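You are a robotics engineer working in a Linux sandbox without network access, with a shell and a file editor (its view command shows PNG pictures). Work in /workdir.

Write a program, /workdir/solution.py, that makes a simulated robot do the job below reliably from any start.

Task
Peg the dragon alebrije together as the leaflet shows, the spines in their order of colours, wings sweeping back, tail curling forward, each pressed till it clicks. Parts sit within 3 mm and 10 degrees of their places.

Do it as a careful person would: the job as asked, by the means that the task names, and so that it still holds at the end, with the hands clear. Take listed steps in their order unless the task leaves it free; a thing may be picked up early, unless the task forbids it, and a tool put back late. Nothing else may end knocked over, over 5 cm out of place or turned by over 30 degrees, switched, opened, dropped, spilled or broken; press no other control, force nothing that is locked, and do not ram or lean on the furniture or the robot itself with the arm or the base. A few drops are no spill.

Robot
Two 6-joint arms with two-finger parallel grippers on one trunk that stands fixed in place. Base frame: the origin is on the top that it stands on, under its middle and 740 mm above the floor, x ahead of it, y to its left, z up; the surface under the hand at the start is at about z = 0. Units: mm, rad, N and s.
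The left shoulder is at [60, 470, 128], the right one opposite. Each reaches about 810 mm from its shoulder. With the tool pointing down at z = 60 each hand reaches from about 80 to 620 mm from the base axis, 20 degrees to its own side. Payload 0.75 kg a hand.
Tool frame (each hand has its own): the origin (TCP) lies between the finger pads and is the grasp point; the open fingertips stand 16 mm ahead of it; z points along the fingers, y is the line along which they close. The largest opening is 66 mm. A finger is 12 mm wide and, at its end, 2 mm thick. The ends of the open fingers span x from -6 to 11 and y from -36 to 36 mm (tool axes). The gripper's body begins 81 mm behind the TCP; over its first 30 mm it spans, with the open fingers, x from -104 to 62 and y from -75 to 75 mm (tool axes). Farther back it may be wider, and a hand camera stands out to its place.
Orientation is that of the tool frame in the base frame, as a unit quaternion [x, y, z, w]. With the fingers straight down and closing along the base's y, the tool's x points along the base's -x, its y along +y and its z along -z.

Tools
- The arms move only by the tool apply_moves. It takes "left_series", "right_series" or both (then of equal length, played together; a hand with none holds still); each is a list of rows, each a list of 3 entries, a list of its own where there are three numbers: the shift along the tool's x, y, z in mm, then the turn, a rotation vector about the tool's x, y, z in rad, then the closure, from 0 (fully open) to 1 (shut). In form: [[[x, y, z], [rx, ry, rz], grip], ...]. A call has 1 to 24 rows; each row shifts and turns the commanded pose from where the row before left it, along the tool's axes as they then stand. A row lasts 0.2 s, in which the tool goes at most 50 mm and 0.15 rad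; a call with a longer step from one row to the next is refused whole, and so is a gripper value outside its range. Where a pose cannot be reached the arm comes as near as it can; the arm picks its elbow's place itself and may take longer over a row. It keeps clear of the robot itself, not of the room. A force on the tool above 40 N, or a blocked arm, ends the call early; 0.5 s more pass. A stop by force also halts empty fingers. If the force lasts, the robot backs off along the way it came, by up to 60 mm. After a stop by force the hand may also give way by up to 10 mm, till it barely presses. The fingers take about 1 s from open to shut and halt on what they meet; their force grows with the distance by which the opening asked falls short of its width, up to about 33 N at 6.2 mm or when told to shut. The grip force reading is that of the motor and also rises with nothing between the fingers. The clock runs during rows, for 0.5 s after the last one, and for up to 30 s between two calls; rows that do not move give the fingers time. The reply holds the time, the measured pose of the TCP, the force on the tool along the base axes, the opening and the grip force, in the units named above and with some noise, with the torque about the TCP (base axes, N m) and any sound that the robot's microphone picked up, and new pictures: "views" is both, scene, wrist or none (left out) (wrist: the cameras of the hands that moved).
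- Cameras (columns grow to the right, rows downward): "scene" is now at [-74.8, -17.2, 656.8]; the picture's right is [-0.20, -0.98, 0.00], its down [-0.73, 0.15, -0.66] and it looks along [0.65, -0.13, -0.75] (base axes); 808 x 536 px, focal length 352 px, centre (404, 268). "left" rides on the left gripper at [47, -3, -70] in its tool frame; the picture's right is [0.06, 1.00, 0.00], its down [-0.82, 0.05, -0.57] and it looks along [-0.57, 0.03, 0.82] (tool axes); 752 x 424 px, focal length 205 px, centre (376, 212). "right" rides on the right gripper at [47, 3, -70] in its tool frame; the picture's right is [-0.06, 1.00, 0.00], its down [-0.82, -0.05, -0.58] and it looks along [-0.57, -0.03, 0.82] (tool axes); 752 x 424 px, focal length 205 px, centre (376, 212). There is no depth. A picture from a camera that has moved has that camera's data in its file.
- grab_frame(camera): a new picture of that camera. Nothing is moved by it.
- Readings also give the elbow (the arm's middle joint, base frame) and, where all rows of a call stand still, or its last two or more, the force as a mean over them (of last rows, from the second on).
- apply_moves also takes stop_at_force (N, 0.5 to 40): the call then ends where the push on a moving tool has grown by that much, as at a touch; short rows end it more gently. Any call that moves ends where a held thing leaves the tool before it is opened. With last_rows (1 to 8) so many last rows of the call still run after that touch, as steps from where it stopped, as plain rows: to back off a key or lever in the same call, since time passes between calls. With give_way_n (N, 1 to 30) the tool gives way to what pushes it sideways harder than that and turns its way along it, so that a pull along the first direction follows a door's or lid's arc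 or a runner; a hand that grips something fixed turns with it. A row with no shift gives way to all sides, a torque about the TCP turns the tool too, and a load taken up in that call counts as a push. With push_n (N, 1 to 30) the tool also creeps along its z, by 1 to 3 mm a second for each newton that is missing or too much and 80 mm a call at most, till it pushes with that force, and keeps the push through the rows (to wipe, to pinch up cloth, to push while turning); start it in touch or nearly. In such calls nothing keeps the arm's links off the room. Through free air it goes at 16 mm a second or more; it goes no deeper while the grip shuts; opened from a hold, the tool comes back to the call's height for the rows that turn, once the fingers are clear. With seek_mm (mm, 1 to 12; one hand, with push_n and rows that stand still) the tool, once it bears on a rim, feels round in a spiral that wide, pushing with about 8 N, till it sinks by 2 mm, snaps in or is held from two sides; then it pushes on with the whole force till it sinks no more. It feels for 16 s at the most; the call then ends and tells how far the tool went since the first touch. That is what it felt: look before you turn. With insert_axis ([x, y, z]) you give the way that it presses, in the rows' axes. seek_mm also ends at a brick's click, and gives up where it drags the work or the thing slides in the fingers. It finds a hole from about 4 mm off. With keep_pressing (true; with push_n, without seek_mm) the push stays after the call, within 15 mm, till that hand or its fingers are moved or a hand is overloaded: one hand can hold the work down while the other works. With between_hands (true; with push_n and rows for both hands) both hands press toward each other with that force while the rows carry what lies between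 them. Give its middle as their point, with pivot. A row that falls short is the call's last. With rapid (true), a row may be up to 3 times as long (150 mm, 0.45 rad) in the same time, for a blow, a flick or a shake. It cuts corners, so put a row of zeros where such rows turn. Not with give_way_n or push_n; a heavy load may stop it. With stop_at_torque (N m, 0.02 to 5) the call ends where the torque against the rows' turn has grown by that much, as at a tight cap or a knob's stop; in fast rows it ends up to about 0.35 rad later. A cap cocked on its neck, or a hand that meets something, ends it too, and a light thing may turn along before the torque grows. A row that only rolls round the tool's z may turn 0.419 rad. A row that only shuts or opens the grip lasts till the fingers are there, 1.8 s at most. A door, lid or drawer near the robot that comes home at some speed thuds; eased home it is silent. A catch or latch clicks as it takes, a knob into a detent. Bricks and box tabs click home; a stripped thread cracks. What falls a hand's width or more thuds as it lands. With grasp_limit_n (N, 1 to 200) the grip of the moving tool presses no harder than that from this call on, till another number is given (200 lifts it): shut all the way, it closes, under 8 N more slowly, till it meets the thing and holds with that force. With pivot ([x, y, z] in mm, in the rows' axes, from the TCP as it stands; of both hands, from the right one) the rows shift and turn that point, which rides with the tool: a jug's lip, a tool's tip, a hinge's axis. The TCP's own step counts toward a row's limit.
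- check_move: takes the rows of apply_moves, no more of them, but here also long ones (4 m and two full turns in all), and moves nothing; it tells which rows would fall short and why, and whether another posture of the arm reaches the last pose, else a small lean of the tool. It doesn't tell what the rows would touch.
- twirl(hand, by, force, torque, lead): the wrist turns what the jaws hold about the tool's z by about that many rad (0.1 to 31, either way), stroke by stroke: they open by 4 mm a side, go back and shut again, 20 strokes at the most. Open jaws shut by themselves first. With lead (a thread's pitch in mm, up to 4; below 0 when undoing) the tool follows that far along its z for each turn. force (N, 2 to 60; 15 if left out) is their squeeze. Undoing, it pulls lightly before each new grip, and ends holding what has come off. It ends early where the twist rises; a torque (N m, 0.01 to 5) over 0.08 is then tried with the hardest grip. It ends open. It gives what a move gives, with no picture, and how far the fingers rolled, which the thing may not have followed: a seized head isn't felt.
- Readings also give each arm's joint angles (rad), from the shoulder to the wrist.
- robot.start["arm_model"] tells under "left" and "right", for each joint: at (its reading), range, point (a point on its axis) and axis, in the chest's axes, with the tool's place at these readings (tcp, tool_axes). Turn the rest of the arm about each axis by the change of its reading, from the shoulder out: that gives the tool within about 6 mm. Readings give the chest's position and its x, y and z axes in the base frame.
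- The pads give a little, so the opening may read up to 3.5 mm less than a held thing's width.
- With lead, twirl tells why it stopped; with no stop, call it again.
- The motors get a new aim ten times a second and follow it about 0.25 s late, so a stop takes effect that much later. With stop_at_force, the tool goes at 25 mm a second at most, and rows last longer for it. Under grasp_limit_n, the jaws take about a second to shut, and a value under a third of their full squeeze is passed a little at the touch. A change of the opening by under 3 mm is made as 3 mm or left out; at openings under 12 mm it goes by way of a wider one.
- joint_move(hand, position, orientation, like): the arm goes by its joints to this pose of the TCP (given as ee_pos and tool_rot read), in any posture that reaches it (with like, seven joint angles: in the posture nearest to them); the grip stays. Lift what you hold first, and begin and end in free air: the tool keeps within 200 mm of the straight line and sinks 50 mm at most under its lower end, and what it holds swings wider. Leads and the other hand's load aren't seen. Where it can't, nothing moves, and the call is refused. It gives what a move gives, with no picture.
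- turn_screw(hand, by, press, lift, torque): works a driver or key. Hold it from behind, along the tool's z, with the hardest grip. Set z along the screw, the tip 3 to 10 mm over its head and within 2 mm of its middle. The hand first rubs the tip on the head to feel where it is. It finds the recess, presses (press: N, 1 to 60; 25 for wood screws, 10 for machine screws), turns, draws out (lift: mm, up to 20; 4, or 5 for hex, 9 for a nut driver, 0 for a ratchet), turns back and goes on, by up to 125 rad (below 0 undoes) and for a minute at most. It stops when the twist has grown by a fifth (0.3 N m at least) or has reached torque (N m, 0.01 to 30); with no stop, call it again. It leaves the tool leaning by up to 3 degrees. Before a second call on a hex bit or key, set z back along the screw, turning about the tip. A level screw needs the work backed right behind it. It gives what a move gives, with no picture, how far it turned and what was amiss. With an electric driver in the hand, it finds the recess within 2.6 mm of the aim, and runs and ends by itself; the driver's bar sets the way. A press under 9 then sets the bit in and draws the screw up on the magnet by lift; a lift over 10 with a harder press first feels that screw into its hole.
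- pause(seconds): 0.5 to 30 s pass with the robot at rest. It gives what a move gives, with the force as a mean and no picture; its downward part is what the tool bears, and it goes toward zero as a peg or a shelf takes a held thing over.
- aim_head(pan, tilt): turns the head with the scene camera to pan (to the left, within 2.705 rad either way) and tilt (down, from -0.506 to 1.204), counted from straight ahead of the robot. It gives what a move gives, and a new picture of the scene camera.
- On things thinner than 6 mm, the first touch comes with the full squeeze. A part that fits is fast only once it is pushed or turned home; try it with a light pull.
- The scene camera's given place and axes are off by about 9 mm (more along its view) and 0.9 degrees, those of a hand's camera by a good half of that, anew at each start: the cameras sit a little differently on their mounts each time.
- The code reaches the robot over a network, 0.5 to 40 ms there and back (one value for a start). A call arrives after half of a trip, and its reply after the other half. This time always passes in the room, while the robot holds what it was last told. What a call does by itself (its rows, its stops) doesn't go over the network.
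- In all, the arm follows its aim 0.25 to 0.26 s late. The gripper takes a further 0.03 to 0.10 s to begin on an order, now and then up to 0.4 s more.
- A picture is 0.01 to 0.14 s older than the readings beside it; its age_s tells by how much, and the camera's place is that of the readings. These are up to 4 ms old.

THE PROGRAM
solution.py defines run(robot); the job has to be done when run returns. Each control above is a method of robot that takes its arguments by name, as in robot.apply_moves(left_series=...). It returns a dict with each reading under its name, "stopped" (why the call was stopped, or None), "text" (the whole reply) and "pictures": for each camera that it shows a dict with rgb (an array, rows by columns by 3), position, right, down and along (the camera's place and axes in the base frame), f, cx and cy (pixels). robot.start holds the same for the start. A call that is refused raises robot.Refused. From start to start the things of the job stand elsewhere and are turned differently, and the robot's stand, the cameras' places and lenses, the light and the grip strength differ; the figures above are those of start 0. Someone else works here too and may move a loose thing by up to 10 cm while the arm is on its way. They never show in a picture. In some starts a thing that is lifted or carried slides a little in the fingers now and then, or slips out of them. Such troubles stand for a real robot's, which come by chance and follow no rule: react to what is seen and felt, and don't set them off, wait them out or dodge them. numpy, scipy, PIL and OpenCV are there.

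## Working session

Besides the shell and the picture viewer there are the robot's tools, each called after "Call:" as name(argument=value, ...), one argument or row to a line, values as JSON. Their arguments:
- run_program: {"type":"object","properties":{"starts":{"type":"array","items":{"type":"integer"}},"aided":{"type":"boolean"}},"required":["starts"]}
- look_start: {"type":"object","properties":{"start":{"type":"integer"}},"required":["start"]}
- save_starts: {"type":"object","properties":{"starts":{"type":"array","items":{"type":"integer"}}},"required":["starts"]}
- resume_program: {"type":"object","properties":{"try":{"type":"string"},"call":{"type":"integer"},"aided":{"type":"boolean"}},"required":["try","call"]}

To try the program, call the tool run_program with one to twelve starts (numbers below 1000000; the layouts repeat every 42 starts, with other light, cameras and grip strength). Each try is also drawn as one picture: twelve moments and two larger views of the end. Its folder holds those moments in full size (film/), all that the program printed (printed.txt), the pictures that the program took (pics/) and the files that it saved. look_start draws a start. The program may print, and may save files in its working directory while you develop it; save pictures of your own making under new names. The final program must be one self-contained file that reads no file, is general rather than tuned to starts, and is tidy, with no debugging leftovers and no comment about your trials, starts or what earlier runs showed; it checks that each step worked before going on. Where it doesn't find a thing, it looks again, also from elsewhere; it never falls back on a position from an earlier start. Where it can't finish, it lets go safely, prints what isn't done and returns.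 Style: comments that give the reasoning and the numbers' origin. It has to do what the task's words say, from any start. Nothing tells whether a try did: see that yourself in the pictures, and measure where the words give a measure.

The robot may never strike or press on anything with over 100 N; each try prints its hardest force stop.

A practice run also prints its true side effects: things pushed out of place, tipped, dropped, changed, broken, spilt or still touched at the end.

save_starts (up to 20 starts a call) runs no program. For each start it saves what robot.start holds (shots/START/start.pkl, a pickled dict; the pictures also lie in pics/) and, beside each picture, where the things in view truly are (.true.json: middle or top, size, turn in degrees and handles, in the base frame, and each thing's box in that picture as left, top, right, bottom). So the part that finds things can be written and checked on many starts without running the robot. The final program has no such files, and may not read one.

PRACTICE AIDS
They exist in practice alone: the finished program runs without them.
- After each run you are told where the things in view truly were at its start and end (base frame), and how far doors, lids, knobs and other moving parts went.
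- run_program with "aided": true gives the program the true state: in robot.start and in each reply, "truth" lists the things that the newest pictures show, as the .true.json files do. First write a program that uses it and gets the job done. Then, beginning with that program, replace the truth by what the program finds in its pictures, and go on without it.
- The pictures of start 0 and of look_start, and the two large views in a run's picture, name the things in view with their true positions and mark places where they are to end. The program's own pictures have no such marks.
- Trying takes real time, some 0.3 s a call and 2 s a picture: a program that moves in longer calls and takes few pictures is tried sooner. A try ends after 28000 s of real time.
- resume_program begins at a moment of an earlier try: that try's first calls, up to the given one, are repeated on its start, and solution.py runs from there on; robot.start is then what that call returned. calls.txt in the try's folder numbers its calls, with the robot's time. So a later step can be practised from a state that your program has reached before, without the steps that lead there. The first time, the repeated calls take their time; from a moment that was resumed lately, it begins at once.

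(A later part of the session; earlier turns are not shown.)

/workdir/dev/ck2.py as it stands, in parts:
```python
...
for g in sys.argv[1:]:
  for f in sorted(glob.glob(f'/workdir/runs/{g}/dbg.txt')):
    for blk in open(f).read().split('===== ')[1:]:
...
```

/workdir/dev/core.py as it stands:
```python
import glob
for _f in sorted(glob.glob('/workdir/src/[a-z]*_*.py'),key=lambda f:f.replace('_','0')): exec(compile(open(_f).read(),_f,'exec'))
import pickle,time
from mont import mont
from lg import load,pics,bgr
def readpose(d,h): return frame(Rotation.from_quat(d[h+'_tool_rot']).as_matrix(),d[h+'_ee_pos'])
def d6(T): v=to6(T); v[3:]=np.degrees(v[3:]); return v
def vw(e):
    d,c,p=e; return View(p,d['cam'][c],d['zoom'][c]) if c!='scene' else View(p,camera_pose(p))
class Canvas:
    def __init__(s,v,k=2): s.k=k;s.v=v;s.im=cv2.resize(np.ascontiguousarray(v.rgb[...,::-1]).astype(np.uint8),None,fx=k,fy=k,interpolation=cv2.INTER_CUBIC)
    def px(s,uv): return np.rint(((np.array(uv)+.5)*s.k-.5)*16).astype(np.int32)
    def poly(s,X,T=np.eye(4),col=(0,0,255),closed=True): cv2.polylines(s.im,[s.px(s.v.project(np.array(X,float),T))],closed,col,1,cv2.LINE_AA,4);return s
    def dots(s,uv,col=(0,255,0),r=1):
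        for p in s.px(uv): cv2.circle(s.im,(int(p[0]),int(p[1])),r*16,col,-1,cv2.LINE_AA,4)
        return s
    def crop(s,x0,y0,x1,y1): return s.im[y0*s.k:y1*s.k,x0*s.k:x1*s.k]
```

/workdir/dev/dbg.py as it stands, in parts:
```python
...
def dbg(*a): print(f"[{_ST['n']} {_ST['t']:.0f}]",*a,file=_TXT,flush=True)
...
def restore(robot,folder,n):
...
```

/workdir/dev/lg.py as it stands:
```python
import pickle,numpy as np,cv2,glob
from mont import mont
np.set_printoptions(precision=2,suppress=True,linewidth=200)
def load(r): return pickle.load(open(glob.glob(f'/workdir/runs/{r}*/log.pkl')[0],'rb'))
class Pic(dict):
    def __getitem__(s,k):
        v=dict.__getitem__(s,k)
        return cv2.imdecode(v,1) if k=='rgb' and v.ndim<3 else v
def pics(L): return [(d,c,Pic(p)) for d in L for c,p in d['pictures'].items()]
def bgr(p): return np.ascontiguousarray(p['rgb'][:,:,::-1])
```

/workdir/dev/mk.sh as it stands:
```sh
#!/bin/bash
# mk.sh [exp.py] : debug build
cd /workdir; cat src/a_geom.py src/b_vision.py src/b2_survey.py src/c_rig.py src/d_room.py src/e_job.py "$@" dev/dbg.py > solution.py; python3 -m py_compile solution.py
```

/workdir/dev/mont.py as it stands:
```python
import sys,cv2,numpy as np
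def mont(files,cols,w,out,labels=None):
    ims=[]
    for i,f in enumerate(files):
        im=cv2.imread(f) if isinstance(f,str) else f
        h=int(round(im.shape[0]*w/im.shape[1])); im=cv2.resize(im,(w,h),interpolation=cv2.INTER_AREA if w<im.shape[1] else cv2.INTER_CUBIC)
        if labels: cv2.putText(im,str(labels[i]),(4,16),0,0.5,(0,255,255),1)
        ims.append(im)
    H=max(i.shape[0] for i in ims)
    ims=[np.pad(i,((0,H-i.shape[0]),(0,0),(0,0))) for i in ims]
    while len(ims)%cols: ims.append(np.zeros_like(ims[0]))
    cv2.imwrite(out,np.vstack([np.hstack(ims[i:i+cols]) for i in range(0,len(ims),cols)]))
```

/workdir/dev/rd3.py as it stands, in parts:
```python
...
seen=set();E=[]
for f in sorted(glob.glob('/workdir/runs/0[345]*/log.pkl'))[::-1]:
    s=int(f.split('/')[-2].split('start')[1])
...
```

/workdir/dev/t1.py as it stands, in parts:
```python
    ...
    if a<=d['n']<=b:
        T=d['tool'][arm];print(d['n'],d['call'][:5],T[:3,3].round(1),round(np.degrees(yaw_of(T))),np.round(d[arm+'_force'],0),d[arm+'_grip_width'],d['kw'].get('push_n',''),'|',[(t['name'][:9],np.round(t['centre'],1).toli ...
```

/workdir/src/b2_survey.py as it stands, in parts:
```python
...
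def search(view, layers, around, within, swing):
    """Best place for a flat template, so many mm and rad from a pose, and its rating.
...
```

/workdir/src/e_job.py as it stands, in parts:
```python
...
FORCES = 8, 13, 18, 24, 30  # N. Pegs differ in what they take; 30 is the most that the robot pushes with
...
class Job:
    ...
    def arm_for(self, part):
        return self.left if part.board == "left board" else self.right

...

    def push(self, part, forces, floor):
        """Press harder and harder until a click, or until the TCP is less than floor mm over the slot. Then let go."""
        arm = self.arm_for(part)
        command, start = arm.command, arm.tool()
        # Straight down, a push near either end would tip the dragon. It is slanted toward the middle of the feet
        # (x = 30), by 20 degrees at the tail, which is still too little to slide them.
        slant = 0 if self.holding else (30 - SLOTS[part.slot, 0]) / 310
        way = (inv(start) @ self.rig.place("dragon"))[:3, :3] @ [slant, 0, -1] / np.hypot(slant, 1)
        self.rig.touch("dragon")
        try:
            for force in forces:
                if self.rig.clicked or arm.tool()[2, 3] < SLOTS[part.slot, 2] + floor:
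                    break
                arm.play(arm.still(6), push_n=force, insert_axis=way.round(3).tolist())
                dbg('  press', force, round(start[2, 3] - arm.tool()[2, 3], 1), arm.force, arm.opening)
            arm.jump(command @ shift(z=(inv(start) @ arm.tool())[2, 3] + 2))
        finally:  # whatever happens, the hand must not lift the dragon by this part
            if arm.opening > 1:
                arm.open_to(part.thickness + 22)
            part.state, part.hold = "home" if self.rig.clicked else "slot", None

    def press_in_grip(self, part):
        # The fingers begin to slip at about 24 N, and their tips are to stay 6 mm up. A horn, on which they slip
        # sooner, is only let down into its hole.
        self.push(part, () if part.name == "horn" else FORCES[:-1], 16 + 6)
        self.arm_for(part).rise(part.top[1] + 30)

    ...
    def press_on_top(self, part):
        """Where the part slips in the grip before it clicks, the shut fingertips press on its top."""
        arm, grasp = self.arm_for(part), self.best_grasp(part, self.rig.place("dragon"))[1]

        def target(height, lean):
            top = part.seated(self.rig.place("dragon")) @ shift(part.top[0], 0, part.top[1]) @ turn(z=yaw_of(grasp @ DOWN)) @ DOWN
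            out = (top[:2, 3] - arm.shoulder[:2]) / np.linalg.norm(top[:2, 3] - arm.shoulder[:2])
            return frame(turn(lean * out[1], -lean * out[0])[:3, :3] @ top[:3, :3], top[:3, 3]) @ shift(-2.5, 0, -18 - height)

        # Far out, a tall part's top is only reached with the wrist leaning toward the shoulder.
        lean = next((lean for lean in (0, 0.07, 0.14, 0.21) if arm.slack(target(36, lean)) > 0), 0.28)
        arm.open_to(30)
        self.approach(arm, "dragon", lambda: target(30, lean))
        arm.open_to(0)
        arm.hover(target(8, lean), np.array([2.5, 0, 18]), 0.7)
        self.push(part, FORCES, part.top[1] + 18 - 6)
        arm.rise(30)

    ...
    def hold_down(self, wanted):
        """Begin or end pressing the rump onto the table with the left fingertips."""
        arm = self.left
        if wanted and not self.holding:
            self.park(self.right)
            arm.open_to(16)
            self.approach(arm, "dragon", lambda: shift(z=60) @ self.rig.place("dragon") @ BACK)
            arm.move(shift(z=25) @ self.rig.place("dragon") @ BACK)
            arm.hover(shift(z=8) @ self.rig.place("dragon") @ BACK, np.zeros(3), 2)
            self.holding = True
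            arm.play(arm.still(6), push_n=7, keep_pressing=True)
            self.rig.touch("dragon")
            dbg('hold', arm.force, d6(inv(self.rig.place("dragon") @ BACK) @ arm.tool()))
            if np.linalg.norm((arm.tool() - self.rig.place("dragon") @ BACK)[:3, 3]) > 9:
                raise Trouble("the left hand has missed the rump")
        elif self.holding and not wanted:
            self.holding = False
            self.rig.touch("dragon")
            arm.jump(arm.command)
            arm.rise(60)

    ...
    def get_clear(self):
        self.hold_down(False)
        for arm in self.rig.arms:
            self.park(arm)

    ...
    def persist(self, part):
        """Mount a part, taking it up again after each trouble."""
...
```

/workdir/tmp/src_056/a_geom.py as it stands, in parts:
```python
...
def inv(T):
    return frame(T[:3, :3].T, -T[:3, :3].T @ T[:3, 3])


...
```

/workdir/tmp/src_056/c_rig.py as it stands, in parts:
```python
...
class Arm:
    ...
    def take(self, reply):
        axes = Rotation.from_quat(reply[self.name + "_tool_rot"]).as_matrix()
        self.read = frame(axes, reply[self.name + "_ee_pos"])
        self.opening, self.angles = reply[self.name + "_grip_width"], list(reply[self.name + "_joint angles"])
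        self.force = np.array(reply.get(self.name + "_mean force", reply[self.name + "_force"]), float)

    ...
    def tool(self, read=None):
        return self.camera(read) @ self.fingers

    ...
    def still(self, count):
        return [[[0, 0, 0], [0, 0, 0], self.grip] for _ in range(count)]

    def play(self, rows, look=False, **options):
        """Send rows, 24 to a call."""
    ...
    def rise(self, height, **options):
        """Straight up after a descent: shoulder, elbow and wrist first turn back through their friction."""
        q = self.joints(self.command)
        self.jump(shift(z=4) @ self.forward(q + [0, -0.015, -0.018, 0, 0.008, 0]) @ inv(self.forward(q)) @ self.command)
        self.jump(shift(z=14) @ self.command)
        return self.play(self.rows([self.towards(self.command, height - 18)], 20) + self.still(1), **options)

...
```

```bash
cd /workdir/dev && cat > tp2.py <<'E'
from core import *
import sys
SH={'left':np.array([60,470.]),'right':np.array([60,-470.])}
mode=sys.argv[1]
for g in sys.argv[2:]:
  for f in sorted(glob.glob(f'/workdir/runs/{g}')):
    L=pickle.load(open(f+'/log.pkl','rb'));i=1
    while i<len(L):
        d=L[i]
        if 'push_n' in d['kw'] and 'keep_pressing' not in d['kw']:
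            h=list(d['rows'])[0].split('_')[0];j=i
            while j+1<len(L) and 'push_n' in L[j+1]['kw']: j+=1
            top=d[h+'_grip_width']<1
            if top==(mode=='top') and (top or j-i>2):
                p0=L[i-1]['tool'][h][:3,3];o=p0[:2]-SH[h];r=np.linalg.norm(o);o/=r;t=np.array([-o[1],o[0]])
                near=min((q for q in L[j]['truth'] if q['centre'][2]>85 and 'leaf' not in q['name']),key=lambda q:np.linalg.norm(np.array(q['centre'][:2])-p0[:2]),default=None)
                if near: print(f.split('/')[-1].replace('start',''),near['name'][-5:],round(r),'rad',[round(float((e['tool'][h][:2,3]-p0[:2])@o),1) for e in L[i:j+1]],'tan',round(float((L[j]['tool'][h][:2,3]-p0[:2])@t),1),'tilt',near['tilt'],'snap' in L[j]['text'])
            i=j
        i+=1
E
python3 tp2.py top '047_*' '052_*' '056_*' '06[0-4]_*' | sort -k3,3n; python3 tp2.py grip '056_start103[0-3]' | sort -k3,3n | head -30
```

```text
060_1029 w ear 471 rad [0.3, -0.3] tan 0.1 tilt 1 True
060_1029 w ear 504 rad [-0.6, -0.6] tan 0.5 tilt 0 True
061_1030 w ear 479 rad [0.5, 0.6, 2.5, 1.8] tan -0.1 tilt 2 True
061_1030 w ear 511 rad [0.1, 0.3] tan -0.3 tilt 1 True
062_1034 w ear 473 rad [-0.7, -0.3] tan -0.1 tilt 1 True
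062_1034 w ear 506 rad [-0.4, -0.4, 0.1] tan 0.3 tilt 2 True
062_1034  tail 401 rad [0.4, 0.8, 2.0] tan -2.1 tilt 2 True
060_1029  tail 405 rad [0.7, 1.9, 2.1] tan -2.7 tilt 2 True
061_1030  tail 406 rad [2.1, 2.0, 2.4] tan -2.2 tilt 2 True
052_1019 spine 407 rad [2.2, 3.2, 1.9] tan -0.0 tilt 3 True
047_5  wing 414 rad [0.9, 2.5, 1.8] tan -0.8 tilt 3 True
060_1029  wing 420 rad [-0.4, -0.9, 0.3] tan -3.2 tilt 2 True
056_1036 spine 425 rad [3.1, 3.2, 1.8] tan 0.6 tilt 3 True
056_1037  wing 430 rad [0.7, 1.5, 1.5] tan -0.2 tilt 1 True
056_1033 spine 438 rad [3.0, 3.3, 3.7, 3.9] tan 1.6 tilt 5 True
052_1019 spine 441 rad [1.2, 1.7, 0.5] tan 0.3 tilt 3 True
052_1026 spine 451 rad [1.8, 2.3, 1.4] tan -0.2 tilt 3 True
056_1033 spine 453 rad [2.0, 3.1, 2.8] tan 1.2 tilt 4 True
047_5 spine 458 rad [1.4, 3.0, 3.1] tan -0.3 tilt 4 True
056_1035 spine 465 rad [2.7, 3.1, 2.6] tan -0.6 tilt 3 True
062_1034  wing 470 rad [-0.1, -0.2, -0.2] tan 0.4 tilt 1 True
056_1030 spine 477 rad [1.7, 3.1, 1.9] tan 0.3 tilt 2 True
061_1030  wing 479 rad [-0.4, -0.4, 0.1] tan -1.1 tilt 3 True
056_1035 spine 485 rad [1.0, 2.0, 1.6] tan -0.1 tilt 3 True
056_1030 spine 487 rad [0.9, 2.2, 1.2] tan 0.9 tilt 2 True
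052_1022 spine 490 rad [0.5, 2.0, 1.0] tan 0.3 tilt 2 True
047_1 spine 494 rad [2.2, 1.7] tan 1.3 tilt 2 True
047_36 spine 498 rad [0.3, 1.5, 2.0, 0.7] tan -0.0 tilt 2 True
047_0 spine 509 rad [0.1, 1.7, 2.1, 2.7, 3.5] tan -0.3 tilt 4 False
047_33 spine 510 rad [-1.3, -1.9, -1.5] tan 0.7 tilt 1 True
063_1031 spine 517 rad [1.6, 3.0, 3.2, 3.3, 3.9] tan 0.9 tilt 4 False
063_1031 spine 518 rad [1.6, 2.9, 2.8, 3.0, 3.3] tan 1.0 tilt 4 False
063_1031 spine 518 rad [2.1, 2.7, 3.4, 3.4, 3.7] tan 0.4 tilt 4 False
063_1031 spine 519 rad [2.1, 3.2, 3.4, 3.4, 3.7] tan 0.3 tilt 4 True
056_1030 w ear 478 rad [-0.3, -0.3, -0.3, 1.0] tan -1.4 tilt 2 True
056_1031 w ear 441 rad [-0.1, -0.1, -0.1, -0.2] tan -0.6 tilt 0 True
056_1031 w ear 466 rad [-0.2, -0.3, -0.4, -0.6] tan -0.0 tilt 0 True
056_1032  horn 349 rad [-0.3, 0.2, 0.3, 0.5, -0.2] tan -3.5 tilt 1 True
056_1032 spine 349 rad [0.8, 0.7, 0.8, 1.5] tan 0.1 tilt 0 True
056_1032 spine 389 rad [2.8, 2.9, 3.5, 7.3] tan -0.8 tilt 2 True
056_1030  tail 405 rad [0.9, 1.0, 1.0, 2.9, 3.4] tan -1.8 tilt 0 True
056_1032 spine 410 rad [0.8, 0.9, 1.2, 4.3] tan -0.1 tilt 2 True
056_1033 spine 436 rad [0.2, 0.2, 0.3, 2.5, 3.9] tan 1.8 tilt 2 False
056_1033 spine 454 rad [0.6, 0.7, 1.0, 1.1] tan 0.5 tilt 1 False
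056_1030 spine 459 rad [0.6, 0.7, 0.7, 2.3] tan -0.5 tilt 2 True
056_1032 spine 459 rad [1.1, 1.2, 2.4, 3.3] tan -0.1 tilt 2 True
056_1030 spine 469 rad [0.1, 0.1, 0.1, 2.6] tan -0.5 tilt 2 False
056_1030 spine 478 rad [0.2, 0.1, 0.1, -0.2] tan 0.2 tilt 0 True
056_1033 spine 517 rad [-0.4, -0.6, -0.8, -0.8] tan 0.2 tilt 2 True
056_1031 spine 518 rad [-0.1, 0.9, 2.1, 3.9] tan 0.1 tilt 1 True
056_1032 spine 538 rad [-0.7, -1.2, -1.4, -0.8] tan -0.4 tilt 0 True
```

```bash
cd /workdir && python3 - <<'E'
def sub(f,a,b):
    s=open(f).read();assert s.count(a)==1,(f,a,s.count(a));open(f,'w').write(s.replace(a,b))
J='src/e_job.py'
sub(J,'''    def push(self, part, forces, floor):''','''    def push(self, part, forces, floor, plumb=False):''')
sub(J,'''        slant = 0 if self.holding else (30''','''        slant = 0 if self.holding or plumb else (30''')
sub(J,'''                arm.play(arm.still(6), push_n=force, insert_axis=way.round(3).tolist())
''','''                # The soft arm gives sideways under load, which cocks a part that is pressed on top: steer that back.
                back = plumb * np.clip((inv(arm.tool()) @ start)[:3, 3], [-3, -3, 0], [3, 3, 0])
                arm.play([[back.round(1).tolist(), [0, 0, 0], arm.grip]] + arm.still(5),
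                         push_n=force, insert_axis=way.round(3).tolist())
''')
sub(J,'''        self.push(part, FORCES, part.top[1] + 18 - 6)''','''        self.push(part, FORCES, part.top[1] + 18 - 6, plumb=part.name != "tail")''')
sub(J,'''their tips are to stay 6 mm up''','''their tips are to stay 3 mm up''')
sub(J,'''FORCES[:-1], 16 + 6)''','''FORCES[:-1], 16 + 3)''')
E
cat > dev/r5.py <<'E'
def run(robot):
    import glob,re
    for f in glob.glob('/workdir/runs/056_*/dbg.txt'):
        folder=f.split('/')[-2]
        n,t=[int(x) for x in re.search(r'\[(\d+) (\d+)\] ===== orange',open(f).read()).groups()]
        d=_pk.load(open(f'/workdir/runs/{folder}/snap_{n}.pkl','rb'))
        if abs(t-robot.start['time'])<3 and np.abs(d['arms'][0]['read'][:3,3]-robot.start['left_ee_pos']).max()<6: break
    else: print('no match');return
    job=restore(robot,folder+'/',n)
    for a in job.rig.arms: a.take(robot.start)
    def pig(job,part):
        job.push(part,(6,),19);job.arm_for(part).rise(part.top[1]+30)
    Job.press_in_grip=pig
    for p in job.parts[1:7]: job.persist(p)
    job.get_clear()
    print([p.state for p in job.parts[:7]])
E
bash dev/mk.sh dev/r5.py; for s in 1031 1033 1035; do grep -m1 "===== orange" runs/056_start$s/dbg.txt; done
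```

```text
[83 162] ===== orange spine board
[59 126] ===== orange spine board
[75 156] ===== orange spine board
```

Call:
resume_program(
  try="056_start1031",
  call=83,
  aided=true,
)

```text
start 1031: the program ran to its end; ended at 506 s after 271 calls; force stops 0; side effects: none; picture: runs/065_start1031/film.png
truly, at the start (base frame, mm): dragon body middle [261.0, -41.0, 62.0], turned 36.0 degrees; red spine middle [330.0, 297.0, 28.0], turned -123.0 degrees; orange spine middle [266.0, 309.0, 31.0], turned -123.0 degrees; yellow spine middle [276.0, 213.0, 34.0], turned -123.0 degrees; green spine middle [212.0, 225.0, 35.0], turned -123.0 degrees; blue spine middle [294.0, 350.0, 34.0], turned -123.0 degrees; purple spine middle [303.0, 255.0, 31.0], turned -123.0 degrees; pink spine middle [239.0, 267.0, 28.0], turned -123.0 degrees; white horn middle [370.0, -418.0, 34.0], turned -70.0 degrees; yellow ear middle [335.0, -324.0, 39.0], turned -70.0 degrees; orange wing middle [384.0, -340.0, 56.0], turned -70.0 degrees; white horn middle [387.0, -465.0, 34.0], turned -70.0 degrees; yellow ear middle [353.0, -371.0, 39.0], turned -70.0 degrees; orange wing middle [422.0, -327.0, 56.0], turned -70.0 degrees; green tail middle [446.0, -435.0, 63.0], turned -70.0 degrees; spine drying board middle [278.0, 271.0, 9.0], turned -123.0 degrees
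truly, at the end (base frame, mm): dragon body middle [283.0, -4.0, 62.0], turned 31.0 degrees; red spine middle [250.0, -23.0, 96.0], turned 30.0 degrees; orange spine middle [272.0, -11.0, 101.0], turned 30.0 degrees; yellow spine middle [293.0, 2.0, 104.0], turned 29.0 degrees; green spine middle [314.0, 14.0, 105.0], turned 30.0 degrees; blue spine middle [335.0, 27.0, 103.0], turned 30.0 degrees; purple spine middle [356.0, 39.0, 99.0], turned 30.0 degrees; pink spine middle [377.0, 52.0, 94.0], turned 30.0 degrees; white horn middle [370.0, -418.0, 34.0], turned -70.0 degrees; yellow ear middle [335.0, -324.0, 39.0], turned -70.0 degrees; orange wing middle [384.0, -340.0, 56.0], turned -70.0 degrees; white horn middle [387.0, -465.0, 34.0], turned -70.0 degrees; yellow ear middle [353.0, -371.0, 39.0], turned -70.0 degrees; orange wing middle [422.0, -327.0, 56.0], turned -70.0 degrees; green tail middle [446.0, -435.0, 63.0], turned -70.0 degrees; wing drying board middle [394.0, -382.0, 9.0], turned -70.0 degrees
['home', 'home', 'home', 'home', 'home', 'home', 'home']
```

Call:
resume_program(
  try="056_start1033",
  call=59,
  aided=true,
)

```text
start 1033: the program ran to its end; ended at 459 s after 271 calls; force stops 0; side effects: none; picture: runs/066_start1033/film.png
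truly, at the start (base frame, mm): dragon body middle [282.0, 15.0, 62.0], turned 154.0 degrees; red spine middle [261.0, 338.0, 28.0], turned -80.0 degrees; orange spine middle [206.0, 303.0, 31.0], turned -80.0 degrees; yellow spine middle [277.0, 239.0, 34.0], turned -80.0 degrees; green spine middle [222.0, 205.0, 35.0], turned -80.0 degrees; blue spine middle [197.0, 353.0, 34.0], turned -80.0 degrees; purple spine middle [269.0, 289.0, 31.0], turned -80.0 degrees; pink spine middle [214.0, 254.0, 28.0], turned -80.0 degrees; white horn middle [236.0, -290.0, 34.0], turned -116.0 degrees; yellow ear middle [279.0, -200.0, 39.0], turned -116.0 degrees; orange wing middle [301.0, -246.0, 56.0], turned -116.0 degrees; white horn middle [214.0, -335.0, 34.0], turned -116.0 degrees; yellow ear middle [257.0, -245.0, 39.0], turned -116.0 degrees; orange wing middle [337.0, -264.0, 56.0], turned -116.0 degrees; green tail middle [276.0, -356.0, 63.0], turned -116.0 degrees; wing drying board middle [278.0, -283.0, 9.0], turned -116.0 degrees
truly, at the end (base frame, mm): dragon body middle [281.0, 19.0, 62.0], turned 155.0 degrees; red spine middle [315.0, 3.0, 96.0], turned 155.0 degrees; orange spine middle [293.0, 13.0, 101.0], turned 156.0 degrees; yellow spine middle [270.0, 23.0, 104.0], turned 156.0 degrees; green spine middle [248.0, 34.0, 105.0], turned 156.0 degrees; blue spine middle [226.0, 44.0, 103.0], turned 155.0 degrees; purple spine middle [204.0, 55.0, 99.0], turned 155.0 degrees; pink spine middle [182.0, 65.0, 94.0], turned 155.0 degrees; white horn middle [236.0, -290.0, 34.0], turned -116.0 degrees; yellow ear middle [279.0, -200.0, 39.0], turned -116.0 degrees; orange wing middle [301.0, -246.0, 56.0], turned -116.0 degrees; white horn middle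 [214.0, -335.0, 34.0], turned -116.0 degrees; yellow ear middle [257.0, -245.0, 39.0], turned -116.0 degrees; orange wing middle [337.0, -264.0, 56.0], turned -116.0 degrees; green tail middle [276.0, -356.0, 63.0], turned -116.0 degrees; wing drying board middle [278.0, -283.0, 9.0], turned -116.0 degrees
['home', 'home', 'home', 'home', 'home', 'home', 'home']
```

```bash
cd /workdir/dev; python3 tp2.py top '06[56]_*'; for r in 056_start1031 065_start1031 056_start1033 066_start1033; do echo $r; grep -A1 snap ../runs/$r/dbg.txt | grep press | head -7 | awk '{printf "%s(%s) ",$4,$NF}'; echo; done; python3 ev.py '06[56]_*'
```

```text
065_1031 spine 525 rad [1.8, 1.9, 0.7] tan 0.6 tilt 2 True
065_1031 spine 522 rad [2.1, 0.5] tan 0.5 tilt 1 True
065_1031 spine 521 rad [1.5, 2.1, 1.3] tan 0.2 tilt 2 True
065_1031 spine 519 rad [2.3, 2.2, 0.9] tan 0.3 tilt 1 True
065_1031 spine 521 rad [2.0, 0.8] tan 0.2 tilt 1 True
065_1031 spine 522 rad [2.4, 1.2] tan 0.0 tilt 1 True
066_1033 spine 516 rad [0.0, 0.9, 1.5, 0.3] tan 0.1 tilt 2 True
066_1033 spine 496 rad [0.2, 1.3, 0.2] tan 0.2 tilt 2 True
066_1033 spine 478 rad [0.1, 1.5, -0.2] tan 0.3 tilt 2 True
066_1033 spine 460 rad [1.1, 1.0, 0.0] tan -0.1 tilt 2 True
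066_1033 spine 442 rad [1.2, 0.7, 1.4, -0.2] tan 0.3 tilt 2 True
056_start1031
13(6.8) 18(6.8) 13(6.8) 24(6.8) 18(6.8) 13(6.8) 13(6.8) 
065_start1031
18(0.0) 13(0.0) 18(0.0) 18(0.0) 13(0.0) 13(0.0) 
056_start1033
13(6.8) 24(6.8) 18(6.8) 18(6.8) 18(0.0) 24(0.0) 8(6.8) 
066_start1033
24(0.0) 18(0.0) 18(0.0) 18(0.0) 24(0.0) 6(6.8) 
065_start1031 
066_start1033 
```

```bash
cd /workdir; bash dev/mk.sh && cp -r src tmp/src_067 && df -h /workdir | tail -1
```

```text
/dev/vda        252G   14G   68G  17% /
```

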